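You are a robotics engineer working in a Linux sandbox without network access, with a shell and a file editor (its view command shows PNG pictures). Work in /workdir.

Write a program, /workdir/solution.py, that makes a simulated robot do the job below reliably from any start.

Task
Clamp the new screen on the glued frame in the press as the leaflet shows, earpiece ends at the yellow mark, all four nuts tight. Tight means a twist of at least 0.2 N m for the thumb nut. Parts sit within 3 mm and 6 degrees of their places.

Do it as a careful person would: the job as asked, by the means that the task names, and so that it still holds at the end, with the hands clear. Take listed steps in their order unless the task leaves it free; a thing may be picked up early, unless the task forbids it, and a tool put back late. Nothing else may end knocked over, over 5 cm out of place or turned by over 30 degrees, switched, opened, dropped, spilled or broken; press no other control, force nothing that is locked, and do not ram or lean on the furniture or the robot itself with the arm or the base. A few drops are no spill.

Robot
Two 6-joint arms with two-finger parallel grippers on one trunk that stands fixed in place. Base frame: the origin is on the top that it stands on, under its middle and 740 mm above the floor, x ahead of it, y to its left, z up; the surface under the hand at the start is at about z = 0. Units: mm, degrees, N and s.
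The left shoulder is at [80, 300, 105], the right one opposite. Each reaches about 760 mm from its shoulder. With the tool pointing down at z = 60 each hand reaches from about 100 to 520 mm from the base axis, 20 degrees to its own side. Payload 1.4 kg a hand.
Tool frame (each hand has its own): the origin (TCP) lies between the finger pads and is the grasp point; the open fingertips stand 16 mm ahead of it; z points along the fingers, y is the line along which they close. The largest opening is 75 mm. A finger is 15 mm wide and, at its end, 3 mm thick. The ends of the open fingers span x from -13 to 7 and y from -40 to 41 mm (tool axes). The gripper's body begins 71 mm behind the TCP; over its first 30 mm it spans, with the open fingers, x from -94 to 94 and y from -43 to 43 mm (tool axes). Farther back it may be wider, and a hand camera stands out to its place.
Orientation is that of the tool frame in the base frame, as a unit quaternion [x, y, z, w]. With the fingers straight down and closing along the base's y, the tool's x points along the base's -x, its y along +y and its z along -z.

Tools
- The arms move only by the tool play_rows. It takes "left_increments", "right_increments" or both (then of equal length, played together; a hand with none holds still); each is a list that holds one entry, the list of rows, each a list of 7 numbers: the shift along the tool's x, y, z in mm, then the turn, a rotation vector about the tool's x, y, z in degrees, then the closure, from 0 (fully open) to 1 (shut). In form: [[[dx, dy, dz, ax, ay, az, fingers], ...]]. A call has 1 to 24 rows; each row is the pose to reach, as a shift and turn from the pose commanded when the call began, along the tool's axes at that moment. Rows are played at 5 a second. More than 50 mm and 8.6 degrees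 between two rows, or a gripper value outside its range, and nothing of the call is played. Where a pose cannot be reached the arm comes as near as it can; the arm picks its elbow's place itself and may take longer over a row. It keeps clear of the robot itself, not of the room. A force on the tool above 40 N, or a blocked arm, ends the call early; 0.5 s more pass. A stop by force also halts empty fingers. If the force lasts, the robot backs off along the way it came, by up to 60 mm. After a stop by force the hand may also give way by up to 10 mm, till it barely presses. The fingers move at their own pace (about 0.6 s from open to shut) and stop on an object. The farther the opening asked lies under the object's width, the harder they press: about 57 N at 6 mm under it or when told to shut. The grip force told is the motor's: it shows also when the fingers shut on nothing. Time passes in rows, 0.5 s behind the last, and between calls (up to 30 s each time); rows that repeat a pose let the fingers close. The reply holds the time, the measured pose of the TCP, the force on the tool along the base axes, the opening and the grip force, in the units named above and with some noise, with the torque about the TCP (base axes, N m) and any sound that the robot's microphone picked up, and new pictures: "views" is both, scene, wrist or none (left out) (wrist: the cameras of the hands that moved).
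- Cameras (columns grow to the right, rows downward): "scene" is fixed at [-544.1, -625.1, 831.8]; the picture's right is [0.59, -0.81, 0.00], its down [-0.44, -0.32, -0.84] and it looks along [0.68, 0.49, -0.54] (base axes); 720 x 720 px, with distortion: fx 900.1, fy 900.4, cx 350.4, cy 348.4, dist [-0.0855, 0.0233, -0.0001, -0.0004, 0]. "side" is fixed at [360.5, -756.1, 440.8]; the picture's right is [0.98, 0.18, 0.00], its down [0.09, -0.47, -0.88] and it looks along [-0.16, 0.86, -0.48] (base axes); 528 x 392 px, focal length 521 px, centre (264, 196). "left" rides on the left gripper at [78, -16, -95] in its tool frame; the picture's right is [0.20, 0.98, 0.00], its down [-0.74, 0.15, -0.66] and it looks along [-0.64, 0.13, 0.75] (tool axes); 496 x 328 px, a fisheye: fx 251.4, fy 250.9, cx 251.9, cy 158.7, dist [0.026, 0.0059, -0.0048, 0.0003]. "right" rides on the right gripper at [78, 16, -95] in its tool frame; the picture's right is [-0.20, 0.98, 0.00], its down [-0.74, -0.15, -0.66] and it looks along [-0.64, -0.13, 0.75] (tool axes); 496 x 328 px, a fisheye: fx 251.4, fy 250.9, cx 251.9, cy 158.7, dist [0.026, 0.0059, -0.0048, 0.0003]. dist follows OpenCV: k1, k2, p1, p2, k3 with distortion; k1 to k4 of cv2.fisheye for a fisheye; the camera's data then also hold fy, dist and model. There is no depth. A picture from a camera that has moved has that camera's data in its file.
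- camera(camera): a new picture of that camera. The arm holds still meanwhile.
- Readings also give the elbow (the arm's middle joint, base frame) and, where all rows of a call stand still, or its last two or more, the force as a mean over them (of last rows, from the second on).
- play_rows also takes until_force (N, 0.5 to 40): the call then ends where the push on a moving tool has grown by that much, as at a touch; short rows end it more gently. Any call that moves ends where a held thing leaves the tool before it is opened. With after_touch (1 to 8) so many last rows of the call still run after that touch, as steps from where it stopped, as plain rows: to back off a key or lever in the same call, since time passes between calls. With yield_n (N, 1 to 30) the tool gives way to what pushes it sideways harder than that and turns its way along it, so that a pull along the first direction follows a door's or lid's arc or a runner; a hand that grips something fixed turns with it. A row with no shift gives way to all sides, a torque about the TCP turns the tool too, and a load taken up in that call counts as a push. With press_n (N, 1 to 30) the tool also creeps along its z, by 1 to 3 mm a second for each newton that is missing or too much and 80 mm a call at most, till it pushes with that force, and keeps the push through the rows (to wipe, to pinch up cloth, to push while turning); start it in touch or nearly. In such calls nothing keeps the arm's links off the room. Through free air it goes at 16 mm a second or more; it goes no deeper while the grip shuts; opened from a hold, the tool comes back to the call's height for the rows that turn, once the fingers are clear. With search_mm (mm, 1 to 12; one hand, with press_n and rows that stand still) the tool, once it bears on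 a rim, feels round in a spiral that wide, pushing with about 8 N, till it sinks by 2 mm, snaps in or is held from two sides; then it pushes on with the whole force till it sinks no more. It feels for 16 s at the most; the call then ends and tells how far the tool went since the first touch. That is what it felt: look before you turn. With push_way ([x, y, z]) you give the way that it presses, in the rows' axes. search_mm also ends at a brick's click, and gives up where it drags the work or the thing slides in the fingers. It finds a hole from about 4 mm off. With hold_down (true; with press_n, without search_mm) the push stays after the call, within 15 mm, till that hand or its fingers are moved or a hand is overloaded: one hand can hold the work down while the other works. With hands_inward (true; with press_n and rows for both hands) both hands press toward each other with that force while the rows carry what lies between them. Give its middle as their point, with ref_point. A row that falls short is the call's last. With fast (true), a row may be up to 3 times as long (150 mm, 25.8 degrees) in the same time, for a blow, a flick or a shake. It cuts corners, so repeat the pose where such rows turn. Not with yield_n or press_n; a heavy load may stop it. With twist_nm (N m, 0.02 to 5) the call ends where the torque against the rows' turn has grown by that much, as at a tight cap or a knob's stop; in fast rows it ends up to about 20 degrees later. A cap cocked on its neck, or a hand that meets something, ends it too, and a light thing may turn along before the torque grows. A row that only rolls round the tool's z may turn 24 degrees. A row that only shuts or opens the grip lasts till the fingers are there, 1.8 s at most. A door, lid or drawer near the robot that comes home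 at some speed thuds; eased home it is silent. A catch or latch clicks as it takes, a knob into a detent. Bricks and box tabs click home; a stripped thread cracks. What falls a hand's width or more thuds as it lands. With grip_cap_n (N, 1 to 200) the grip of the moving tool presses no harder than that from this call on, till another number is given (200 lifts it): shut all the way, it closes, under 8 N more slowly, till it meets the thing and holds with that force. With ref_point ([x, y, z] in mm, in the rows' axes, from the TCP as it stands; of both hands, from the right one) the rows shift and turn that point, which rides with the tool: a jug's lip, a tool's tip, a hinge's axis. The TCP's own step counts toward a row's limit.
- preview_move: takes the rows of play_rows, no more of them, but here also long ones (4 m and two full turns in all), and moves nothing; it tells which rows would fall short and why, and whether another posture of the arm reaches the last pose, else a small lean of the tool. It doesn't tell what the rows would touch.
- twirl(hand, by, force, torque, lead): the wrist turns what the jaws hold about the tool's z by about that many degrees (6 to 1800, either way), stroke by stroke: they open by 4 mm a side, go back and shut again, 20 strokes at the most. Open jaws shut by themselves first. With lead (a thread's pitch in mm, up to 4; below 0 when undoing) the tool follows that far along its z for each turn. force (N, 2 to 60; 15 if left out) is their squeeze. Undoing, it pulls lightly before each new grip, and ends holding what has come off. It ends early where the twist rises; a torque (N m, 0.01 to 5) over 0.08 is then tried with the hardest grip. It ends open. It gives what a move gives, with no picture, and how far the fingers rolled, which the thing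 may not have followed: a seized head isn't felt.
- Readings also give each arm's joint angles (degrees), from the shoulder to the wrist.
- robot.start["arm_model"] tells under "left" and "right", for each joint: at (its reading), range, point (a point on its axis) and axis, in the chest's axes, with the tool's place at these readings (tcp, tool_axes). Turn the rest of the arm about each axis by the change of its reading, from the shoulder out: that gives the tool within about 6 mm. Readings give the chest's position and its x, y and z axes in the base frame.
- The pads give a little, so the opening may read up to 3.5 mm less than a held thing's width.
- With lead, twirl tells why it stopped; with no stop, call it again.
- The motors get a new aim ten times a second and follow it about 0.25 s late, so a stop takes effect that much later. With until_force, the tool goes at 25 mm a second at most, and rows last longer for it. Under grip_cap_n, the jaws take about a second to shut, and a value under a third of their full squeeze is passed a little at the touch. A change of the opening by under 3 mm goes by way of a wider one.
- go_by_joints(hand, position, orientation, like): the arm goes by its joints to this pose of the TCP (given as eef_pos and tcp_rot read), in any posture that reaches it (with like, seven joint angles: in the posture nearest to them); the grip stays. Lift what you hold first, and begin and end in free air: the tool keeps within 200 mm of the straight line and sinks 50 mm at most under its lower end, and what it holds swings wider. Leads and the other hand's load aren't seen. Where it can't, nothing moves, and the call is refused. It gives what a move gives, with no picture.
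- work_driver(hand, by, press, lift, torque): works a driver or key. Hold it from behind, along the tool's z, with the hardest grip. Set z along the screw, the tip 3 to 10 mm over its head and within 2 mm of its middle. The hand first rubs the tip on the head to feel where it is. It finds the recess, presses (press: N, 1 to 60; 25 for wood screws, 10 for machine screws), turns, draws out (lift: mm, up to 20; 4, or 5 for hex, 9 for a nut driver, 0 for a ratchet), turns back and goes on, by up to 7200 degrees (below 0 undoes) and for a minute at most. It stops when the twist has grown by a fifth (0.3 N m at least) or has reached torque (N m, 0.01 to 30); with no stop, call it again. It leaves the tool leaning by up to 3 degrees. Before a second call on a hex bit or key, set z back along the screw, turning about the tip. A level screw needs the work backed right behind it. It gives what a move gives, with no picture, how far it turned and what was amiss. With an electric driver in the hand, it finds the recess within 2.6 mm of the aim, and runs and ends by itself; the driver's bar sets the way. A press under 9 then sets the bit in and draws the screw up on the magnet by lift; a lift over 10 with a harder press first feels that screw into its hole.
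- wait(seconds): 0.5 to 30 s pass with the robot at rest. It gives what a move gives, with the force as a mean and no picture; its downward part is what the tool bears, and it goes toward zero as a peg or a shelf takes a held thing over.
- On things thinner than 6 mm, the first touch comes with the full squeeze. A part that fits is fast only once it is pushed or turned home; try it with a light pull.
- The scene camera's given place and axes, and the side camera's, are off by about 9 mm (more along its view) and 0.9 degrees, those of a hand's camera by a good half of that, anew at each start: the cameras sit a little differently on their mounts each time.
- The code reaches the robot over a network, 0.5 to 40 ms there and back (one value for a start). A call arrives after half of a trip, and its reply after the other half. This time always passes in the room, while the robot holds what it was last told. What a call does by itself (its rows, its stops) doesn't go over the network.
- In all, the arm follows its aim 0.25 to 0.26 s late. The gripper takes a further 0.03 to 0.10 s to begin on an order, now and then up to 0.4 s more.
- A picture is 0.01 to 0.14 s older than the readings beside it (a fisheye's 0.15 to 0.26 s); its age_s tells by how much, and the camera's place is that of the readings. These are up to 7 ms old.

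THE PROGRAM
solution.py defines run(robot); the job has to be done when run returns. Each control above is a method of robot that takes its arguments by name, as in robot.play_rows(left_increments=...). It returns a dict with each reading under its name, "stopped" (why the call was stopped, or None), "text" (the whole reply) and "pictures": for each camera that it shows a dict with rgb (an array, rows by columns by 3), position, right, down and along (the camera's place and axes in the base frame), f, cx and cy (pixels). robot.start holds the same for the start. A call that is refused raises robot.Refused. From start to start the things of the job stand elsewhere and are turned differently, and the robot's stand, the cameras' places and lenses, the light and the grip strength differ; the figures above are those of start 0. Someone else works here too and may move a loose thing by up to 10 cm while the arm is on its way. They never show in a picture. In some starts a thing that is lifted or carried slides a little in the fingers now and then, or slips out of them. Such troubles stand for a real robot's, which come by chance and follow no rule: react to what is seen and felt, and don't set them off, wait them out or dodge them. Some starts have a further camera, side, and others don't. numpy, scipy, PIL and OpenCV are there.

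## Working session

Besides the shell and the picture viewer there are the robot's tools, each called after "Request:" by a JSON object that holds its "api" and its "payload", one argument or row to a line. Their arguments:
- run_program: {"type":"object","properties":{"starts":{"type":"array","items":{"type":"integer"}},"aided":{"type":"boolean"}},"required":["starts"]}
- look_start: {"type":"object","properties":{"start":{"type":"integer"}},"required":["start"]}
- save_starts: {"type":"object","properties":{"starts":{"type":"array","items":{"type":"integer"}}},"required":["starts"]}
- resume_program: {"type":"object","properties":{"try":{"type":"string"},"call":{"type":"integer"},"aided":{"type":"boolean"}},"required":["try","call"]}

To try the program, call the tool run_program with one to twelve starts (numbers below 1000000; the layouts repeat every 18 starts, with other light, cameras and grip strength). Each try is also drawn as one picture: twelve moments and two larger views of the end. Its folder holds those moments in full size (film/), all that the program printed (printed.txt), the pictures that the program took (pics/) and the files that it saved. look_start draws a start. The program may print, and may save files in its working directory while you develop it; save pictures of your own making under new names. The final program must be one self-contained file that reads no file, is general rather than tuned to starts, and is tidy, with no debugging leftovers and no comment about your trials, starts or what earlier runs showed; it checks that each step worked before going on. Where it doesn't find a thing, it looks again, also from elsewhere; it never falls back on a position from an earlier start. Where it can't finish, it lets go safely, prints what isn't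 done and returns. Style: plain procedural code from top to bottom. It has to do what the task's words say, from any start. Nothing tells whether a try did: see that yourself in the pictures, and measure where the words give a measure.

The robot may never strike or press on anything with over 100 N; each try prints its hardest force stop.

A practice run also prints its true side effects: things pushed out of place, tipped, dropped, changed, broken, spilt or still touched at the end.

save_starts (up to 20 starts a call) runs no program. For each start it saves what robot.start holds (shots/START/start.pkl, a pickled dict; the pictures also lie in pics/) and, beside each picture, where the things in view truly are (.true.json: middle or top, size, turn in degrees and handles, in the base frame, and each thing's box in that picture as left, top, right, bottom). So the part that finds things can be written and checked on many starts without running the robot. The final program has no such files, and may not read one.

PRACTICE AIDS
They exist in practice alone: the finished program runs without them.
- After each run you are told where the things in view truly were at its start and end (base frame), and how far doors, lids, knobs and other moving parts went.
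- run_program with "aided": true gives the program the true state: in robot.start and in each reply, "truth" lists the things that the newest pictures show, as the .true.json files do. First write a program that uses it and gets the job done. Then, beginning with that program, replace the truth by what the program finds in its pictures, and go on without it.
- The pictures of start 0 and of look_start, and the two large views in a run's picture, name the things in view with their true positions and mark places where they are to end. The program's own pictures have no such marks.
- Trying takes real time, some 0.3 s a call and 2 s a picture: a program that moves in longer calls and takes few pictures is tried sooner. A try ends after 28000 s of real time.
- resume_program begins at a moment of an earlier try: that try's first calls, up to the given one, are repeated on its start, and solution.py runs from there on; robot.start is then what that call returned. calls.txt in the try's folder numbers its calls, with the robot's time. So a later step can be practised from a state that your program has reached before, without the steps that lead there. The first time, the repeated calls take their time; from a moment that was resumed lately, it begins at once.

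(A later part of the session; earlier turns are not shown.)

```bash
cd /workdir && cat src/g_nuts.py src/h_job.py src/y_debug.py src/z_main.py; cat sub.py build.py
```

```text
# ---------------------------------------------------------------- the nuts

NUT_TRAVEL = 3.4     # turns, and mm, from where a nut takes its thread to where it meets the spacer
NUT_OPENING = 42.0
TIGHT = 0.45         # N m as read; of this the wrist's own friction is about 0.1
WRIST_STIFFNESS = 8.0   # N m for each radian that the command runs ahead of a tight nut


def swing(robot, arm, middle, grasp, start, end, **options):
    """Turn the tool about the vertical through a point, from one heading to another."""
    line = joints_for(arm, shift(middle) @ turn('z', np.linspace(start, end, int(abs(end - start) / 0.13) + 2)) @ grasp)
    return play(robot, arm, line[1:] + arm.droop + FRICTION_LAG * np.tanh(np.diff(line, axis=0) / 0.002), **options)


def stroke_costs(arm, middle, grasp, headings, maps):
    poses = shift(middle) @ turn('z', headings) @ grasp
    return np.where(joint_room(joints_for(arm, poses)) > 3, pose_costs(arm, poses, NUT_OPENING, maps, 20), np.inf)


def thread_on(robot, arm, seat):
    """Turn the held nut, resting on the tip of its stud, on to the thread, and try it with a light pull."""
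    grasp, middle, start = inverse(HELD_BIAS @ arm.held.pose), seat[:3, 3], heading_of(seat)
    headings = start - np.radians(np.arange(0, 240, 4))
    blocked = np.append(stroke_costs(arm, middle + NUT_TRAVEL * UP, grasp, headings, obstacle_maps()) > 14, True)
    end = headings[np.argmax(blocked[1:])]
    nut, arm.held = arm.held, None   # should the arm stop now, the nut is to stay on its stud
    swing(robot, arm, middle + UP, grasp, start, end)
    height = (tool_pose(arm) @ nut.pose)[2, 3]
    line, lead = line_to(arm, shift(*middle[:2], height + 6) @ turn('z', end) @ grasp, 2.0)
    play(robot, arm, line + lead)
    arm.held, nut.turns = nut, (start - end) / (2 * np.pi)
    note('  threaded', np.degrees(start - end), height, held_pose(arm)[2, 3] - height, arm.force, arm.opening)  #D
    if held_pose(arm)[2, 3] < height + 1.6 and height < middle[2] + NUT_TRAVEL + 2:
        return True
    if slide(robot, arm, shift(middle + 13 * UP) @ turn('z', end) @ grasp, 3.0)[2] > 5:
        return True
    swing(robot, arm, middle + 13 * UP, grasp, end, start)
    return False


def plan_strokes(nut):
    """The arm, the grasp and the first and last heading of the longest stroke that can be made on a nut."""
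    maps, middle, strokes = obstacle_maps(nut), nut.pose[:3, 3], []
    for arm, tilt in product(ARMS, (8, 15, 22, 29, 36)):
        grasp, outward = pinch(0, tilt, NUT.half, -3), middle - foot_of(arm)[:3, 3]
        headings = np.arctan2(outward[1], outward[0]) + np.radians(np.arange(180, -181, -4))
        usable = stroke_costs(arm, middle, grasp, headings, maps) < 7
        for run in np.split(np.arange(len(headings)), np.flatnonzero(np.diff(usable)) + 1):
            if usable[run[0]] and len(run) > 8:
                at_hand = np.abs(arm.command - mirrored(arm, PARKED)).max() > 0.01
                strokes.append((len(run) + 15 * at_hand - abs(tilt - 15) / 3, arm, grasp, *headings[run[[0, -1]]]))
    if not strokes:
        raise Setback('neither hand can turn one of the nuts')
    return max(strokes, key=lambda stroke: stroke[0])[1:]


def screw(robot, arm, middle, grasp, start, end):
    """Turn a gripped nut clockwise toward a heading: briskly while it runs free, else in small steps till it is tight.

    Gives the heading that was reached, and whether the nut is tight.
    """
    heading, torque, free_steps = start, 0.0, 0
    while heading > end + 0.01 and torque < TIGHT:
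        if free_steps >= 2:
            stopped = swing(robot, arm, middle, grasp, heading, end, twist_nm=0.12, may_stop=True)['stopped']
            turned = heading_of(turn('z', -(heading + end) / 2) @ tool_pose(arm) @ inverse(grasp))
            heading, torque, free_steps = (heading + end) / 2 + turned if stopped else end, 0.0, 0
        else:
            step = np.clip((TIGHT + 0.15 - torque) / WRIST_STIFFNESS, 0.025, 0.06)
            swing(robot, arm, middle, grasp, heading, heading - step)
            heading, torque = heading - step, arm.torque[2]
            free_steps = free_steps + 1 if torque < 0.17 else 0
        note('    screw', np.degrees(start - heading), arm.torque[2], np.degrees(arm.command - arm.joints)[5], arm.force, arm.opening)  #D
    return heading, torque >= TIGHT


def run_down(robot, nut, turns):
    """Turn a nut, stroke by stroke, till it has made so many turns in all or is tight. Tells whether it is tight."""
    def middle():
        return nut.pose[:3, 3] + max(0, NUT_TRAVEL - nut.turns) * UP

    arm, grasp, start, end = plan_strokes(nut)
    note('nut', arm.name, nut.pose[:2, 3], nut.turns, turns, np.degrees(start - end), np.degrees(np.arccos(-grasp[2, 2])))  #D
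    if not hover(robot, arm, shift(middle()) @ turn('z', start) @ grasp, closure_for(NUT_OPENING)):
        raise Setback('the hand cannot get at one of the nuts')
    observe(robot, arm)
    while True:
        slide(robot, arm, shift(middle()) @ turn('z', start) @ grasp)
        set_jaws(robot, arm, 0)
        if not grips(arm, NUT):
            TABLE.placed.remove(nut)
            raise Setback('one of the nuts is not on its stud')
        heading, tight = screw(robot, arm, middle(), grasp, start, max(end, start - 2 * np.pi * max(turns - nut.turns, 0.04)))
        nut.turns += (start - heading) / (2 * np.pi)
        set_jaws(robot, arm, NUT_OPENING)
        if tight or nut.turns > turns - 0.1:
            withdraw(robot, arm, 30)
            return tight
        swing(robot, arm, middle(), grasp, heading, start)


def tighten(robot):
    """One round over the nuts, crosswise, so that the bars come down evenly. Tells whether all were tight as found."""
    nuts = [part for goal in NUT.goals for part in TABLE.placed if part.pose is goal]
    turns = max(NUT_TRAVEL - 0.5, min(nut.turns for nut in nuts) + 0.8)
    before = [nut.turns for nut in nuts]
    tight = [run_down(robot, nut, turns) for nut in nuts]
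    note('round', tight, np.array([nut.turns for nut in nuts]))  #D
    return all(tight) and max(nut.turns - earlier for nut, earlier in zip(nuts, before)) < 10 / 360


# ---------------------------------------------------------------- the job

SURVEY = [(45, 0, 95, 80, 10, -50), (35, 5, 95, 75, 20, -65), (25, 10, 90, 75, 25, -60), (20, -5, 100, 70, 0, -55),
          (-5, 15, 85, 75, 30, -80), (-5, 0, 95, 75, 20, -90), (-20, -5, 100, 75, 5, -95), (-10, 5, 90, 65, 0, 20),
          (-40, 15, 75, 70, 0, 0), (-70, 5, 95, 80, -20, 70)]
READY = (10, 5, 90, 65, 0, 0)


def survey_postures(arm, round_number):
    """Where an arm looks from; each round a little differently."""
    change = np.array([7, 2, -4, 0, 8, 15]) * np.sin(round_number * np.array([2.0, 1.1, 1.1, 0, 4.0, 5.0]))
    return [mirrored(arm, posture + change) for posture in SURVEY]


def prepare(robot):
    """Calibrate the hand cameras and the arms, and find the press, the leaflet and the parts."""
    take_readings(robot.start)
    views = []
    for arm in ARMS:
        restart_rows(robot, arm, mirrored(arm, READY))
        glide(robot, arm, backward(arm, shift(380, 400 * arm.side, 260) @ pointing(25 * arm.side, 60)))
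        fingers = [look(robot, arm)]
        set_jaws(robot, arm, 25)
        arm.mount = calibrate_mount(arm, fingers + [look(robot, arm)]).pose
        for round_number in range(3):
            own = []
            for posture in survey_postures(arm, round_number):
                glide(robot, arm, posture, closure=0)
                own.append(look(robot, arm))
            glide(robot, arm, mirrored(arm, READY), mirrored(arm, PARKED))
            if calibrate_arm(arm, own):
                break
        else:
            raise Setback('the press is not to be seen')
        views += own
    find_leaflet(views)
    find_parts(views)


def next_kind():
    """The first kind of part, in the order of the leaflet, that is not all in the press; None if there is none."""
    return next((kind for kind in KINDS if free_goals(kind)), None)


def survey(robot, round_number):
    """Look the whole table over again, and the press for parts that went in after all."""
    views, kind = [], next_kind()
    park(robot, ARMS)
    for arm in ARMS:
        for posture in survey_postures(arm, round_number):
            glide(robot, arm, posture, closure=0)
            views.append(observe(robot, arm))
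            views[-1].heights = None
        glide(robot, arm, mirrored(arm, READY), mirrored(arm, PARKED))
    for goal in free_goals(kind) if kind else []:
        if sits_at(kind, goal, views_of(goal[:3, 3], views, 3)):
            TABLE.placed.append(Record(kind=kind, pose=goal, turns=0.0))
    find_parts(views)


def choose(parts):
    """The plan for the part to be moved next. One that lies on its side goes first, while it has the choice of places."""
    lying = cheapest(plan_move(part, ARMS) for part in parts if abs(part.pose[2, 2]) < 0.5)
    if lying and lying.cost < 24:
        return lying
    first = cheapest(plan_direct(part, ARMS, obstacle_maps(part)) for part in parts)
    return plan_move(first.part, ARMS) if first else cheapest(plan_move(part, ARMS) for part in parts)


def install(robot, kind):
    """Move one part of this kind a step nearer to its place: into the press, or to where it is easier to take."""
    parts = [part for part in TABLE.loose if part.kind is kind]
    plan = choose(parts)
    if not plan:
        for part in parts:
            inspect(robot, part)
        plan = choose(parts)
    if not plan:
        TABLE.mistaken += parts
        raise Setback(f'no {kind.name} is within reach' if parts else f'no {kind.name} is to be seen')
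    note(kind.name, plan.arm.name, plan.pose[:3, 3], plan.pose[2, 2], plan.direct, plan.cost)  #D
    plan = take(robot, plan)
    if plan:
        (place if plan.direct else set_down)(robot, plan.arm)


def free_hands(robot):
    """Lift the hands out of the work, set down what they still hold, and park them."""
    for arm in ARMS:
        if np.abs(arm.command - mirrored(arm, PARKED)).max() < 0.01:
            continue
        if not (arm.held and grips(arm, arm.held.kind)):
            arm.held = None
            set_jaws(robot, arm, arm.opening + 8)
        withdraw(robot, arm)
        if arm.held:
            observe(robot, arm)
            set_down(robot, arm)
        park(robot, [arm])


def assemble(robot):
    """Work through the leaflet; after each setback free the hands and look afresh. Tells whether all is done."""
    steps, setbacks, upset, rounds = [], [], False, 0
    while steps.count(len(TABLE.placed)) < 30 and setbacks.count(len(TABLE.placed)) < 7 and rounds < 10:
        steps.append(len(TABLE.placed))
        checkpoint(robot)  #D
        kind = next_kind()
        try:
            if upset:
                free_hands(robot)
                if kind:
                    survey(robot, len(setbacks))
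                upset = False
            elif kind:
                install(robot, kind)
            elif tighten(robot):
                return True
            else:
                rounds += 1
        except (Setback, robot.Refused) as problem:
            print(f'Setback: {problem}.')
            note('SETBACK', problem)  #D
            setbacks.append(len(TABLE.placed))
            upset = True
    return False
def snapshot():  #D
    part = lambda p: p and (KINDS.index(p.kind), p.pose, {k: v for k, v in p.__dict__.items() if k in ('turns', 'origin')})  #D
    return dict(arms=[dict(a.__dict__, held=part(a.held), sights=list(a.sights), shunned=list(a.shunned)) for a in ARMS], leaflet=TABLE.leaflet, loose=[part(p) for p in TABLE.loose], placed=[part(p) for p in TABLE.placed])  #D
def restore(s):  #D
    part = lambda p: p and Record(kind=KINDS[p[0]], pose=next((g for g in KINDS[p[0]].goals if np.allclose(g, p[1], atol=2.1) and np.allclose(g[:3, :3], p[1][:3, :3])), p[1]), **(p[2] if len(p) > 2 else {}))  #D
    for a, d in zip(ARMS, s['arms']): a.__dict__.update(d); a.held = part(a.held); a.sights = list(a.sights); a.shunned = [s for s in a.shunned if s[0].ndim == 2]  #D
    TABLE.leaflet, TABLE.loose, TABLE.placed = s['leaflet'], [part(p) for p in s['loose']], [part(p) for p in s['placed']]  #D
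class Counted:  #D
    def __init__(self, robot): self.robot, self.start, self.Refused, self.calls, self.t = robot, robot.start, robot.Refused, 0, 0  #D
    def __getattr__(self, name):  #D
        def call(**k):  #D
            r = getattr(self.robot, name)(**k); self.calls += 1; self.t = r.get('t', self.t); return r  #D
        return call  #D
def checkpoint(robot):  #D
    pickle.dump(snapshot(), open(f'state_{robot.calls}.pkl', 'wb')); note('== call', robot.calls, 't', robot.t, time.strftime('%T'), 'cpu', round(time.process_time()))  #D
    if robot.t > globals().get('LIMIT', 1e9) or len(TABLE.placed) >= globals().get('MOST', 99): raise SystemExit  #D


def run(robot):
    robot = Counted(robot); log('start', truth=robot.start.get('truth'))  #D
    try:
        if 'STATE' in globals(): restore(STATE); take_readings(robot.start); return assemble(robot)  #D
        prepare(robot)
    except (Setback, robot.Refused) as problem:
        print(f'Nothing is done: {problem}.')
        return
    done = assemble(robot)
    for _ in range(3):
        with suppress(Setback, robot.Refused):
            free_hands(robot)
    missing = [f'{len(free_goals(kind))} x {kind.name}' for kind in KINDS if free_goals(kind)]
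    if missing:
        print(f"Not in the press: {', '.join(missing)}.")
    print('The screen is clamped and all four nuts are tight.' if done else 'The nuts are not all tight.')
def sub(f,a,b):
    f='/workdir/src/'+f if '/' not in f and f[1]=='_' and f[0]!='m' else f
    s=open(f).read(); assert s.count(a)==1,(f,a,s.count(a)); open(f,'w').write(s.replace(a,b))
def redef(f,name,text):
    """replace top-level def `name` by text"""
    import re
    f='/workdir/src/'+f; s=open(f).read()
    m=re.search(r'^def %s\(.*?(?=^\S|\Z)'%name,s,re.S|re.M); assert m,name
    old=m.group(0); tail=old[len(old.rstrip('\n')):]
    open(f,'w').write(s[:m.start()]+(text.strip('\n')+tail if text else '')+s[m.end():])
import sys,glob,re,base64
# build.py                      -> lib.py
# build.py final                -> solution.py without #D lines
# build.py dev|m_x.py [state.pkl] [NAME=value ...] -> solution.py with debug lines
args=sys.argv[1:]; main=args[0] if args else None
lib=''.join(open(f).read() for f in sorted(glob.glob('src/[a-y]_*.py')))
open('lib.py','w').write(lib)
if main=='final':
    s=lib+open('src/z_main.py').read()
    open('solution.py','w').write(''.join(l for l in s.splitlines(True) if not l.rstrip().endswith('#D')))
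elif main:
    st=''.join(f"\nSTATE=pickle.loads(__import__('base64').b64decode({base64.b64encode(open(f,'rb').read())!r}))\n" if f.endswith('.pkl') else f'\n{f}\n' for f in args[1:])
    body=open('src/z_main.py' if main=='dev' else main).read()
    if main=='dev': body+='''
_run = run
def run(robot):
    import traceback
    try: _run(robot)
    except SystemExit: note('limit')
    except Exception: note(traceback.format_exc()); print(traceback.format_exc()[-300:])
'''
    open('solution.py','w').write(lib+st+body)
```

```bash
cd /workdir && cat src/a_geometry.py src/c_motion.py
```

```text
"""Clamp a new screen on a glued frame in the screen press.

All work is done in the frame of the press: origin on the table under the middle of its base plate, y toward the
yellow mark, z up. Units are mm, radians (degrees where said), N and N m. Poses are 4 x 4 matrices.
"""
from contextlib import suppress
from itertools import product

import cv2
import numpy as np
from scipy.spatial.transform import Rotation
import pickle, time  #D
def log(tag, **k):  #D
    with open('log.pkl', 'ab') as f: pickle.dump(dict(tag=tag, **k), f)  #D
def note(*a):  #D
    with open('notes.txt', 'a') as f: print(*[np.round(x, 2) if isinstance(x, (np.ndarray, float)) else str(x).replace('np.float64', '') for x in a], file=f)  #D
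np.set_printoptions(precision=2, suppress=True, linewidth=200)  #D


class Record:
    """A bundle of named values."""

    def __init__(self, **values):
        self.__dict__.update(values)


class Setback(Exception):
    """A step did not go as it should; the message says how."""


# ---------------------------------------------------------------- poses

UP = np.array([0.0, 0.0, 1.0])


def shift(*offset):
    """Translation by three numbers or by (an array of) vectors."""
    offset = np.asarray(offset if len(offset) == 3 else offset[0], float)
    pose = np.tile(np.eye(4), offset.shape[:-1] + (1, 1))
    pose[..., :3, 3] = offset
    return pose


def turn(axis, angle):
    """Rotation about the axis 'x', 'y' or 'z' by (an array of) angles."""
    i, j = {'x': (1, 2), 'y': (2, 0), 'z': (0, 1)}[axis]
    pose = np.tile(np.eye(4), np.shape(angle) + (1, 1))
    pose[..., i, i] = pose[..., j, j] = np.cos(angle)
    pose[..., j, i] = np.sin(angle)
    pose[..., i, j] = -np.sin(angle)
    return pose


def twist(step):
    """Pose of a shift and a rotation vector, given as six numbers."""
    step = np.asarray(step, float)
    pose = shift(step[..., :3])
    pose[..., :3, :3] = Rotation.from_rotvec(step[..., 3:].copy()).as_matrix()
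    return pose


def step_between(start, end):
    """The six numbers that lead from one pose to another, along the axes of the first."""
    change = inverse(start) @ end
    return np.concatenate([change[..., :3, 3], Rotation.from_matrix(change[..., :3, :3]).as_rotvec()], -1)


def inverse(pose):
    return np.linalg.inv(pose)


def apply(pose, points):
    return np.asarray(points, float) @ np.swapaxes(pose[..., :3, :3], -1, -2) + pose[..., None, :3, 3]


def unit(vectors):
    return vectors / np.maximum(np.linalg.norm(vectors, axis=-1, keepdims=True), 1e-9)


def heading_of(pose):
    return np.arctan2(-pose[0, 1], pose[1, 1])


def pointing(yaw, tilt):
    """Tool axes with the fingers down, then tipped by tilt toward the heading yaw (both in degrees)."""
    return turn('z', np.radians(yaw)) @ turn('y', np.pi - np.radians(tilt))


# ---------------------------------------------------------------- the arms

UPPER_ARM, FOREARM, WRIST, FOREARM_BEND = 264.0, 252.25, 74.0, np.radians(13.76)
TCP_FROM_WRIST = np.array([44.0, 0.0, 166.3])
JOINT_LOW = np.radians([-140, -88, 2, -88, -88, -118])
JOINT_HIGH = np.radians([140, 118, 175, 88, 88, 118])
FRICTION_LAG = np.radians([0.25, 0.7, 0.65, 0.45, 0.42, 0.42])   # how far each joint trails its command


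def forward(arm, joints):
    """Pose of the TCP in the robot's base frame, as the motors have it."""
    swing, shoulder, elbow, bend, side, roll = np.moveaxis(joints, -1, 0)
    pitches = np.stack([shoulder, shoulder + elbow - FOREARM_BEND, shoulder + elbow + bend], -1)
    lengths = [UPPER_ARM, FOREARM, WRIST]
    wrist = np.stack([20 + np.sin(pitches) @ lengths, 0 * swing, 105 + np.cos(pitches) @ lengths], -1)
    return (shift(60, 300 * arm.side, 0) @ turn('z', swing) @ shift(wrist) @ turn('y', pitches[..., 2])
            @ turn('x', side) @ turn('z', roll) @ shift(TCP_FROM_WRIST))


def backward(arm, pose):
    """Joint angles for a pose of the TCP in the robot's base frame."""
    wrist = pose[..., :3, 3] - pose[..., :3, :3] @ TCP_FROM_WRIST - [60, 300 * arm.side, 105]
    swing = np.arctan2(wrist[..., 1], wrist[..., 0])
    axes = turn('z', -swing) @ pose
    pitch = np.arctan2(axes[..., 0, 2], axes[..., 2, 2]) % (2 * np.pi)
    out = np.hypot(wrist[..., 0], wrist[..., 1]) - 20 - WRIST * np.sin(pitch)
    up = wrist[..., 2] - WRIST * np.cos(pitch)
    fold = np.arccos(np.clip((out ** 2 + up ** 2 - UPPER_ARM ** 2 - FOREARM ** 2) / (2 * UPPER_ARM * FOREARM), -1, 1))
    shoulder = np.arctan2(out, up) - np.arctan2(FOREARM * np.sin(fold), UPPER_ARM + FOREARM * np.cos(fold))
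    elbow = fold + FOREARM_BEND
    return np.stack([swing, shoulder, elbow, pitch - shoulder - elbow, -np.arcsin(np.clip(axes[..., 1, 2], -1, 1)),
                     np.arctan2(axes[..., 1, 0], axes[..., 1, 1])], -1)


def joint_room(joints):
    """Degrees by which the tool can still be turned before a joint is at its limit or the arm is stretched."""
    room = np.degrees(np.minimum(joints - JOINT_LOW, JOINT_HIGH - joints).min(-1))
    return np.minimum(room, 130 * (1 - np.cos(np.maximum(joints[..., 2] - FOREARM_BEND, 0) / 2)) - 0.5)


# The true tool differs from the reading by joint offsets (6), sag under weight (4), the place of the arm's foot (6)
# and the seat of the gripper (6). These are the sizes to expect.
ERROR_SPREAD = np.concatenate([np.radians([3, 3, 3, 3, 3, 3, 1, 1, 1, 1]), [60, 60, 2], np.radians([0.4, 0.4, 8]),
                               [1.5, 1.5, 1.5], np.radians([0.5, 0.5, 0.5])])


def joint_error(joints, error):
    shoulder, elbow, bend, side = np.moveaxis(joints[..., 1:5], -1, 0)
    upper, fore, hand = np.sin(shoulder), np.sin(shoulder + elbow - FOREARM_BEND), np.sin(shoulder + elbow + bend)
    load = np.stack([0 * side, upper + 0.6 * fore + 0.3 * hand, fore + 0.5 * hand, hand, np.sin(side), 0 * side], -1)
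    return error[:6] + load * np.concatenate([[0], error[6:10], [0]])


def modelled_pose(arm, joints, error):
    return twist(error[10:16]) @ arm.base @ forward(arm, joints + joint_error(joints, error)) @ twist(error[16:])


def local_error(arm, joints):
    """What the model missed at the arm's last sight of the press, fading with the distance from that posture."""
    nearness = np.exp(-np.sum((joints - arm.sighted) ** 2, -1) / (2 * np.radians(15) ** 2))
    return twist(nearness[..., None] * arm.missed)


def true_pose(arm, joints):
    """Pose of the TCP in the frame of the press for these joint readings."""
    return modelled_pose(arm, joints, arm.error) @ local_error(arm, joints)


def joints_for(arm, pose):
    """Joint readings at which the TCP truly has this pose."""
    pose = inverse(twist(arm.error[10:16]) @ arm.base) @ pose
    joints = backward(arm, pose)
    joints = joints - joint_error(joints, arm.error)
    joints = backward(arm, pose @ inverse(twist(arm.error[16:]) @ local_error(arm, joints)))
    return joints - joint_error(joints - arm.error[:6], arm.error)


def learn_arm_error(arm):
    """Fit the error model to all sights of the press that this arm has had."""
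    joints, poses, scales = (np.array(column) for column in zip(*arm.sights))
    scaled = arm.error / ERROR_SPREAD
    for _ in range(3):
        trials = scaled + np.vstack([0 * scaled, 1e-4 * np.eye(len(scaled))])
        misses = np.array([step_between(modelled_pose(arm, joints, trial * ERROR_SPREAD), poses) for trial in trials])
        misses = np.einsum('tni,nij->tnj', misses, scales)
        squares = (misses[0] ** 2).sum(1)
        weight = np.repeat(1 / (1 + squares / max(15, np.median(squares))), 6)
        slope = (misses[1:] - misses[0]).reshape(len(scaled), -1) / 1e-4
        scaled = scaled - np.linalg.solve(slope * weight @ slope.T + np.eye(len(scaled)),
                                          slope * weight @ misses[0].ravel() + scaled)
    arm.error = scaled * ERROR_SPREAD


# ---------------------------------------------------------------- moving

ARMS = [new_arm('left', 1), new_arm('right', -1)]


def take_readings(reply):
    for arm in ARMS:
        pose = shift(reply[arm.name + '_eef_pos'])
        pose[:3, :3] = Rotation.from_quat(reply[arm.name + '_tcp_rot']).as_matrix()
        arm.joints = backward(arm, pose)
        arm.opening = reply[arm.name + '_gripper_width']
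        arm.force = np.array(reply[arm.name + '_ft_force'], float)
        arm.torque = np.array(reply[arm.name + '_ft_torque'], float)
    arm.time = reply['t']  #D
    return reply


def restart_rows(robot, arm, joints):
    """Go to these joint angles by an absolute move, so that the pose from which rows count is known."""
    joints = np.clip(joints, JOINT_LOW + 0.02, JOINT_HIGH - 0.02)
    pose = forward(arm, joints)
    take_readings(robot.go_by_joints(hand=arm.name, position=pose[:3, 3].tolist(),
                                     orientation=Rotation.from_matrix(pose[:3, :3]).as_quat().tolist()))
    arm.command = joints


def rows_for(arm, postures):
    steps = step_between(forward(arm, arm.command), forward(arm, postures))
    return np.column_stack([steps[:, :3], np.degrees(steps[:, 3:]), np.full(len(steps), arm.closure)])


def within_reach(robot, arm, postures):
    """Whether the robot finds that the arm can go through these postures."""
    rows = rows_for(arm, postures)
    for earlier, turning in zip(rows[:, 3:6], rows[1:, 3:6]):   # a preview wants a turn to count on beyond 180 degrees
        if np.linalg.norm(turning - earlier) > 180:
            turning -= 360 * unit(turning)
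    text = robot.preview_move(**{arm.name + '_increments': [rows.tolist()]})['text']
    if 'fall short' in text: note('  preview', text[11:150].replace('would fall short', '').replace('(1 is at the shoulder)', ''))  #D
    return 'fall short' not in text


def play(robot, arm, postures, closure=None, may_stop=False, **options):
    """Command these postures, as a rule one a row, and give the reply. Raises Setback where the robot stops early."""
    postures = np.clip(postures, JOINT_LOW + 0.005, JOINT_HIGH - 0.005)
    postures = np.vstack([between(arm, start, end, 49) for start, end in zip([arm.command, *postures], postures)])
    if closure is not None:
        arm.closure = closure
    for first in range(0, len(postures), 24):
        rows = rows_for(arm, postures[first:first + 24])
        reply = take_readings(robot.play_rows(**{arm.name + '_increments': [rows.tolist()]}, **options))
        arm.command = postures[first:first + 24][-1]
        log('play', h=arm.name, cmd=arm.command, q=arm.joints, F=arm.force, M=arm.torque, w=arm.opening, t=reply['t'], text=reply['text'], truth=reply.get('truth'), T=true_pose(arm, arm.joints))  #D
        if reply['stopped'] or 'out of reach' in reply['text']:
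            note('  stop:', reply['stopped'], [l[:170] for l in reply['text'].splitlines() if 'reach' in l or 'sound' in l or 'hear' in l])  #D
            arm.command = arm.joints
            with suppress(robot.Refused):
                restart_rows(robot, arm, arm.joints + arm.droop)
            if may_stop and reply['stopped']:
                break
            shun(arm, true_pose(arm, postures[-1]), 2)
            raise Setback(f"the {arm.name} arm did not get through: {reply['stopped'] or 'out of reach'}")
    return reply


def shun(arm, pose, price):
    """Make the planning avoid this pose of an arm's tool, and those like it."""
    arm.shunned.append((pose, price))


def between(arm, start, end, stride):
    """Postures that lead from one posture to another in rows of at most stride mm, with an easy start and end."""
    for count in range(1, 200):
        share = np.arange(count + 1) / count
        postures = start + (end - start) * (share - 0.6 * np.sin(2 * np.pi * share) / (2 * np.pi))[:, None]
        poses = forward(arm, postures)
        steps = step_between(poses[:-1], poses[1:])
        if np.linalg.norm(steps[:, :3], axis=1).max() < stride and np.linalg.norm(steps[:, 3:], axis=1).max() < 0.142:
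            return postures[1:]


def glide(robot, arm, *stations, stride=40.0, closure=None):
    """Move through these postures by the joints."""
    legs = [between(arm, start, end, stride) for start, end in zip((arm.command,) + stations, stations)]
    play(robot, arm, np.vstack(legs), closure)


def look(robot, arm):
    """A picture from the arm's camera, taken at rest."""
    picture = play(robot, arm, [arm.command], views='wrist')['pictures'][arm.name]
    log('pic', h=arm.name, q=arm.joints, w=arm.opening, pic={k: v for k, v in picture.items() if k != 'rgb'}, cam=true_pose(arm, arm.joints) @ arm.mount, mount=arm.mount, balance=arm.balance, held=arm.held and (arm.held.kind.name, arm.held.pose), state=snapshot(), sig=picture['rgb'][100, 100:140].copy())  #D
    return make_view(arm, picture)


def mirrored(arm, degrees):
    """A posture of the left arm, or its mirror image for the right one."""
    return np.radians(degrees) * [arm.side, 1, 1, 1, arm.side, arm.side]
```

```bash
cd /workdir && cat src/d_parts.py; cat t77.py; cat t55.py
```

```text
# ---------------------------------------------------------------- the parts
# A part's frame lies in the middle of its coloured body, z up, y along its length toward the earpiece end.
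# body: its convex hull; solid: that with its stem; foot: the height of its frame over what it stands on; bores: its
# holes, as radius and centre; cue, edge: its colour and the cue for its outline; marks: what it looks like from
# above, as colour, points and weight.

def patch(half_x, half_y, height, centre=(0, 0)):
    grid = np.meshgrid(np.arange(-half_x, half_x + 0.1, 2), np.arange(-half_y, half_y + 0.1, 2), height)
    return np.stack(grid, -1).reshape(-1, 3) + [*centre, 0]


def round_kind(name, cue, body, bore, stem=(0, 0), edge=None):
    radius, _, half = body.max(0)
    marks = [(cue, np.vstack([ring(share * radius, half) for share in (0.6, 0.8)]), 1),
             (cue, np.vstack([ring(radius + gap, 0) for gap in (6, 9)]), -1)]
    return Record(name=name, cue=cue, edge=edge or cue, body=body, solid=np.vstack([body, ring(stem[0], -half - stem[1])]),
                  marks=marks, half=half, foot=half + stem[1], width=2 * radius, length=2 * radius, round=True,
                  symmetric=True, bores=[(bore, (0, 0))] if bore else [])


def long_kind(name, cue, width, length, height, rounding, marks=(), bores=()):
    def rim(gap):
        return sample_line(oblong(width / 2 + gap, length / 2 + gap, height / 2, rounding=rounding), 2)[0]

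    body = slab(width / 2, length / 2, -height / 2, height / 2, rounding=rounding)
    own = [(cue, rim(-1.2), 0.6), *marks] if marks else [(cue, patch(width / 2 - 2, length / 2 - 2, height / 2), 1)]
    return Record(name=name, cue=cue, edge=cue, body=body, solid=body, marks=own + [(cue, np.vstack([rim(8), rim(12)]), -1)],
                  half=height / 2, foot=height / 2, width=width, length=length, round=False, symmetric=not marks, bores=bores)


PEG = round_kind('stop peg', crimson, lathe((6, -12), (6, 5), (3, 12)), None, stem=(2.8, 10), edge=ruddy)
PAD = long_kind('bed pad', grassy, 58, 124, 6, 8)
FRAME = long_kind('glued frame', white, 58, 124, 7, 8, [(orange, patch(5, 5, 1, (0, -48)), 0.6)])
SCREEN = long_kind('new screen', white, 58, 124, 4, 8, [
    (white, np.vstack([patch(22, 0, 2, (0, y)) for y in (49.5, 59)]), 0.5), (white, patch(20, 0, 2, (0, -49.5)), -0.4),
    (orange, patch(4, 52, 2), -4)])
PLATE = long_kind('pressure plate', orange, 58, 124, 12, 8)
BAR = long_kind('clamp bar', azure, 18, 128, 10, 1, bores=[(3.8, (0, 52)), (3.8, (0, -52))])
SPACER = round_kind('spacer', white, lathe((8, -4.5), (8, 4.5)), 3.4, edge=paler)
NUT = round_kind('thumb nut', brassy, lathe((13, -4), (13, 4)), 3.2, stem=(7, 6))
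KINDS = [PEG, PAD, FRAME, SCREEN, PLATE, BAR, SPACER, NUT]   # in the order of the leaflet

PEG.goals = [shift(x, y, PRESS_TOP + PEG.half) for x, y in HOLES]
PAD.goals, FRAME.goals, SCREEN.goals, PLATE.goals = ([shift(0, 0, height)] for height in (27, 33.5, 37, 45))
BAR.goals = [shift(0, y, 56) @ turn('z', np.pi / 2) for y in (38, -38)]
SPACER.goals = [shift(x, y, 65.5) for x, y in STUDS]
NUT.goals = [shift(x, y, 80) for x, y in STUDS]

# What is known of the table: the leaflet's pose, and as records of kind and pose the loose parts, those in the press
# and those that a closer look did not bear out.
TABLE = Record(leaflet=shift(152, 0, 0) @ turn('y', np.radians(30)), loose=[], placed=[], mistaken=[])
LEAFLET = np.array([[0, 210, 320], [0, 210, 0], [0, -210, 0], [0, -210, 320.0]])


def solid(part):
    return apply(part.pose, part.kind.solid)


def enter_part(heights, part):
    """Enter a part in a map; a long one in slices, since it may lean."""
    kind = part.kind
    if kind.round or part.pose[2, 2] > 0.999:
        raise_map(heights, solid(part))
    else:
        for x in np.linspace(-1, 1, 4) * kind.width * 3 / 8:
            for y in np.linspace(-1, 1, 8) * kind.length * 7 / 16:
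                raise_map(heights, apply(part.pose, slab(kind.width / 8, kind.length / 16, -kind.half, kind.half, (x, y))))


def floor_map(without=None):
    """Heights of all that a part can lie on."""
    heights = np.zeros(MAP_SIZE, np.float32)
    for body in [MAT, PRESS, RACK, oblong(125, 4, RAIL_TOP, (0, 170)), oblong(125, 4, RAIL_TOP, (0, 240))]:
        raise_map(heights, body)
    for part in TABLE.placed:
        if part is not without:
            enter_part(heights, part)
    return heights


def table_map(without=None):
    """Heights of the station and of all parts but one."""
    heights = floor_map(without)
    for stud in STUDS:
        raise_map(heights, ring(3, STUD_TOP, stud))
    for part in TABLE.loose:
        if part is not without:
            enter_part(heights, part)
    return heights


def part_edges(kind, view, transform):
    """The outline and the bores of a part, for fit_pose."""
    eye = inverse(transform)[:3, 3]
    step = np.linalg.norm(eye) / view.focal[0]
    edges = [(*sample_line(outline(kind.body, eye), step * (1.5 if kind.round else 3)), kind.edge)]
    face = np.sign(eye[2])
    if abs(eye[2]) > 0.3 * np.linalg.norm(eye) and step < 0.87:
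        edges += [(*sample_line(ring(radius, face * kind.half, centre)[::int(face)], 1.0), dark) for radius, centre in kind.bores]
    return [(points, directions, cue, ~hidden(view, apply(view.camera @ transform, points))) for points, directions, cue in edges]


def mean_colour(cue, points, view):
    """How strongly the points that a view shows have a colour: the sum and their number."""
    spots = pixels(view, apply(inverse(view.camera), points))
    column, row = np.round(spots[in_mask(view.free, spots) & ~hidden(view, points)]).astype(int).T
    return cue(view.rgb[row, column]).sum(), len(row)


def colour_match(kind, pose, views):
    """How well the colours in the views fit a part at this pose, from about 0 to 1."""
    def mean(cue, points_for):
        total, count = np.sum([mean_colour(cue, apply(pose, points_for(view)), view) for view in views], 0)
        return total / max(count, 6)

    def drawn_in(view):
        points, _ = sample_line(outline(kind.body, (inverse(pose) @ view.camera)[:3, 3]), 2)
        return points * (1 - 2.5 / np.abs(kind.body).max(0))

    def stem(view):
        return ring(0.7, -16, count=6 * int((inverse(pose) @ view.camera)[2, 3] < -16))

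    if kind is PEG:   # its stem is not red, which tells the way it points when it lies
        return mean(crimson, drawn_in) - mean(crimson, stem)
    if kind is SPACER:
        return (mean(white, drawn_in) + mean(pale, drawn_in)) / 2
    if kind.symmetric:
        return mean(kind.cue, drawn_in)
    return sum(weight * mean(cue, lambda view: points) for cue, points, weight in kind.marks)


def views_of(point, views, most):
    """The nearest views that show this point."""
    seen = []
    for view in views:
        local = apply(inverse(view.camera), point + np.vstack([np.eye(3), -np.eye(3)]) * 6)
        seen.append((np.linalg.norm(local[0]) / (in_mask(view.free, pixels(view, local)).mean() + 1e-6), len(seen)))
    return [views[k] for distance, k in sorted(seen)[:most] if distance < min(600, 1.7 * min(seen)[0])]


def resting_poses(kind, place, heading, floor):
    """Ways in which a part may lie at a place, as (pose, spread for the fit, head start in the score)."""
    under = patch(kind.width / 2, kind.length / 2, 0)
    under = apply(turn('z', heading), under[np.linalg.norm(under, axis=1) < (kind.width / 2 + 4 if kind.round else 999)])
    heights = height_at(floor, under[:, :2] + place)
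    levels = set(heights[np.linalg.norm(under, axis=1) < 7].tolist()) if kind.round else {heights.max()}
    ways = [(shift(*place, level + kind.foot) @ turn('z', heading), [8, 8, 1.2, 0.01, 0.01, 0.15], 0.08) for level in levels]
    for level in levels if kind.round else []:
        for angle in np.arange(4 if kind is SPACER else 8) * np.pi / 4:
            lean = turn('z', angle) @ turn('y', np.radians(45 if kind is NUT else 90))
            pose = shift(*place, level - apply(lean, kind.solid)[:, 2].min()) @ lean
            ways.append((pose, [8, 8, 1.2, 0.01, 0.03 if kind is PEG else 0.015, 0.5], 0))
    if kind not in (PEG, NUT) and np.ptp(heights) > 3:
        # Over a step it may lean: the lowest plane that clears the floor under it, for a few middles of weight.
        angle, rise = (a.ravel() for a in np.meshgrid(np.arange(48) * np.pi / 24, np.tan(np.radians(np.arange(2, 46, 2)))))
        slopes = np.stack([np.cos(angle), np.sin(angle)], 1) * rise[:, None]
        lifts = (heights - slopes @ under[:, :2].T).max(1)
        for k in {np.argmin(lifts + slopes @ middle[:2]) for middle in ring(4, 0, count=4)}:
            lean = turn('z', angle[k]) @ turn('y', -np.arctan(rise[k])) @ turn('z', heading - angle[k])
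            if rise[k] > 0.05:
                ways.append((shift(*place, lifts[k] + kind.foot) @ lean,
                             [5, 5, 2, 0.2, 0.2, 0.1] if kind.round else [8, 8, 2, 0.03, 0.08, 0.15], 0.02))
    if not kind.symmetric:
        ways += [(pose @ turn('z', np.pi), spread, bonus) for pose, spread, bonus in ways]
    return ways


def fit_part(kind, pose, spread, views, reaches):
    """Fit a part to views; spread is along and about level axes that have the part's heading."""
    frame = shift(pose[:3, 3]) @ turn('z', heading_of(pose))
    lean = inverse(frame) @ pose

    def edges(view, transform):
        return [(apply(lean, points), directions @ lean[:3, :3].T, cue, clear)
                for points, directions, cue, clear in part_edges(kind, view, transform @ lean)]

    fit = fit_pose(frame, spread, views, lambda view, poses: inverse(view.camera) @ poses, edges, reaches,
                   0.8 if len(views) > 1 else 0.05)
    fit.kind, fit.pose = kind, fit.pose @ lean
    fit.colour = colour_match(kind, fit.pose, views)
    return fit


def along_sight(point, height, view):
    """A point moved to another height along the line on which a view sees it."""
    sight = point - view.camera[:3, 3]
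    return np.append((point + sight * (height - point[2]) / min(sight[2], -0.6 * np.linalg.norm(sight)))[:2], height)


def best_fit(kind, point, heading, views, floor, reaches=(7, 5, 3, 2)):
    """The part as it lies where its middle seems to be at this point, or None."""
    def attempt(pose, spread, bonus):
        fit = fit_part(kind, pose, spread, views, reaches)
        fit.merit, fit.spread = fit.score + 0.3 * fit.colour + bonus, spread
        if abs(fit.pose[2, 2]) > 0.997 and abs(fit.pose[2, 3] - pose[2, 3]) < 3:
            fit.pose = shift(along_sight(fit.pose[:3, 3], pose[2, 3], views[0])) @ turn('z', heading_of(fit.pose))
        return fit

    views = views_of(point, views, 3)
    if not views:
        return None
    ways = resting_poses(kind, point[:2], heading, floor)
    for pose, _, _ in ways if kind.round else []:
        pose[:3, 3] = along_sight(point, pose[2, 3], views[0])
    fit = max((attempt(*way) for way in ways), key=lambda fit: fit.merit)
    if kind is PEG and abs(fit.pose[2, 2]) < 0.5:   # it may lie the other way round
        ends = [attempt(fit.pose @ shift(0, 0, slip) @ turn('y', np.pi), fit.spread, 0) for slip in (-6, 0, 6)]
        fit = max([fit] + ends, key=lambda fit: fit.merit)
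    return fit


def top_view(views, cues, lift, floor, grid):
    """How strongly each colour shows, over all views, at a given height above each cell of a grid."""
    points = np.dstack([grid, height_at(floor, grid) + lift]).astype(np.float32)
    totals, weights = {cue: np.zeros(grid.shape[:2], np.float32) for cue in cues}, 1e-3
    for view in views:
        local = points @ view.camera[:3, :3] - view.camera[:3, 3] @ view.camera[:3, :3]
        spots = pixels(view, local).astype(np.float32)
        mask = view.free.copy()
        blank_out(view, mask, apply(inverse(view.camera) @ TABLE.leaflet, LEAFLET), 2)
        weight = cv2.remap(mask.astype(np.float32), spots, None, cv2.INTER_NEAREST) * ramp(-np.linalg.norm(local, axis=2), -600, -200) ** 2
        for cue in cues:
            totals[cue] += weight * cv2.remap(cue(view.rgb).astype(np.float32), spots, None, cv2.INTER_LINEAR)
        weights = weights + weight
    return {cue: (total / weights).astype(np.float32) for cue, total in totals.items()}


def likely_places(kind, colours, grid, cell):
    """Places and headings where the top view looks like this kind of part, the best first."""
    headings = np.radians(np.arange(0, 1 if kind.round else 180 if kind.symmetric else 360, 6))
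    half = int((kind.length / 2 + 24) / cell)
    scores = []
    for heading in headings:
        stencils = {cue: np.zeros((2 * half + 1, 2 * half + 1), np.float32) for cue, _, _ in kind.marks}
        for cue, points, weight in kind.marks:
            cells = np.round(apply(turn('z', heading), points)[:, :2] / cell).astype(int) + half
            np.add.at(stencils[cue], tuple(cells.T), weight / len(points))
        scores.append(sum(cv2.filter2D(colours[cue], -1, stencil, borderType=cv2.BORDER_CONSTANT)
                          for cue, stencil in stencils.items()))
    best, chosen, places = np.max(scores, 0), np.argmax(scores, 0), []
    while best.max() > 0.25 and len(places) < (12 if kind.round else 4 if kind.symmetric else 8):
        spot = np.unravel_index(np.argmax(best), best.shape)
        places.append((grid[spot], headings[chosen[spot]], float(best[spot])))
        across = apply(turn('z', -places[-1][1]), np.dstack([grid - grid[spot], 0 * best]))
        best[(np.abs(across[..., 0]) < 0.8 * kind.width + 8) & (np.abs(across[..., 1]) < 0.8 * kind.length + 8)] = 0
    return places


def overlaps(part, other):
    """Whether the middle of a part lies in another, seen from above."""
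    hull = cv2.convexHull(solid(other)[:, :2].astype(np.float32))
    return cv2.pointPolygonTest(hull, part.pose[:2, 3].tolist(), True) > -4


def free_goals(kind):
    """The places in the press that still lack a part of this kind."""
    return [goal for goal in kind.goals if not any(part.pose is goal for part in TABLE.placed)]


def find_parts(views):
    """List anew the loose parts that the views show."""
    cell, floor, found, kinds, TABLE.loose = 3.0, floor_map(), [], [kind for kind in KINDS if free_goals(kind)], []
    grid = np.stack(np.meshgrid(np.arange(-430, 330, cell), np.arange(-650, 590, cell), indexing='ij'), -1)
    colours = top_view(views, {mark[0] for kind in kinds if kind is not PEG for mark in kind.marks}, 10, floor, grid)
    if PEG in kinds:
        colours.update(top_view(views, [crimson], 17, floor, grid))
    for kind in kinds:
        for place, heading, likeness in likely_places(kind, colours, grid, cell):
            fit = best_fit(kind, np.append(place, height_at(floor, place) + (17 if kind is PEG else 10)), heading, views, floor)
            if fit and fit.score > 0.45 and fit.colour > 0.45:
                fit.merit += 0.5 * min(likeness, 0.9) + (0 if kind.round else 0.3)
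                fit.merit -= 0.3 * sum(other.kind is kind and overlaps(fit, other) for other in TABLE.mistaken)
                found.append(fit)
    for part in sorted(found, key=lambda fit: -fit.merit):
        known = sum(other.kind is part.kind for other in TABLE.loose)
        rivals = TABLE.loose + [other for other in TABLE.placed if other.kind is part.kind]
        if known < len(free_goals(part.kind)) and not any(overlaps(part, other) for other in rivals):
            TABLE.loose.append(part)


def find_leaflet(views):
    def edges(view, transform):
        return [(*sample_line(LEAFLET, 12, closed=False), white, True)]

    fit = fit_pose(TABLE.leaflet, [10, 15, 3, 0.02, 0.05, 0.05], views, lambda view, poses: inverse(view.camera) @ poses,
                   edges, (14, 10, 6, 4, 3), 1.0)
    TABLE.leaflet = fit.pose
    return fit
from t55 import *
import time
def near(k,xy): return min([p for p in TABLE.loose if p.kind is k],key=lambda p:np.linalg.norm(p.pose[:2,3]-xy))
for d,c,k,xy in (('018_start4',164,PEG,(-274,-320)),('018_start14',152,PEG,(-233,-261)),('018_start15',634,NUT,(-143,-370)),('018_start12',587,SPACER,(-267,-315)),('018_start0',607,NUT,(-217,-353)),('018_start10',294,PLATE,(146,-296))):
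    st(d,c); p=near(k,xy); print(d,'base',(inverse(ARMS[1].base)@p.pose)[:3,3]); why(p,top=3,direct=False)
    t=time.time(); pl=plan_move(p,ARMS); print('  PLAN',pl and (pl.arm.name,pl.cost,pl.direct),time.time()-t)
from dv import *
def tl(G): return round(np.degrees(np.arctan2(G[0,2]*np.sign(G[1,1]) if abs(G[1,1])>.5 else -G[1,2]*np.sign(G[0,1]),-G[2,2])))
def why(p,arms=ARMS,top=4,direct=True):
    maps=obstacle_maps(p); print('part',p.kind.name,p.pose[:3,3],'axis',p.pose[:3,2],'feet',[foot_of(a)[:2,3].round() for a in ARMS])
    for arm in arms:
        res=[]; pts=gripper_points(open_width(p.kind),arm); rem=ramp(np.linalg.norm(pts-[0,0,10],axis=1),15,90)
        for poses,G,price,sq in grasps(p):
            if direct and not sq: continue
            T=poses@G; room=np.minimum(joint_room(joints_for(arm,T)),joint_room(joints_for(arm,shift(20*UP)@T))+1); c=pose_costs(arm,T,open_width(p.kind),maps,20)
            k=np.argmin(np.where(np.isfinite(c),c,1000-room)); t=T[k]
            if room[k]<-0.4: continue
            pl=apply(t,pts); gap=pl[:,2]-height_at(maps[0],pl)-3*rem; j=gap.argmin()
            s=best_seat(arm,p.kind,inverse(squared(p.kind,inverse(G))),maps)[0]
            res.append((min(c[k],50-min(gap[j],0))+min(s,60)+price,arm.name,'Gtilt',tl(G),'tilt',round(np.degrees(np.arccos(-t[2,2]))),'room',round(room[k],1),'gap',round(gap[j],1),pts[j].round(),'pick',round(c[k],1),'seat',round(s,1),'elbow',elbow_room(arm,joints_for(arm,t[None]),open_width(p.kind)).round()))
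        res.sort(key=lambda r:r[0])
        for r in res[:top]: print('  ',*r[1:])
def st(d,c):
    restore(pickle.load(open(f'runs/{d}/state_{c}.pkl','rb')))
if __name__=='__main__':
    for d,c in (('015_start9',58),('015_start9',225),('015_start17',183)):
        st(d,c); p=min([p for p in TABLE.loose if p.kind is PEG],key=lambda p:abs(p.pose[2,2])); why(p)
```

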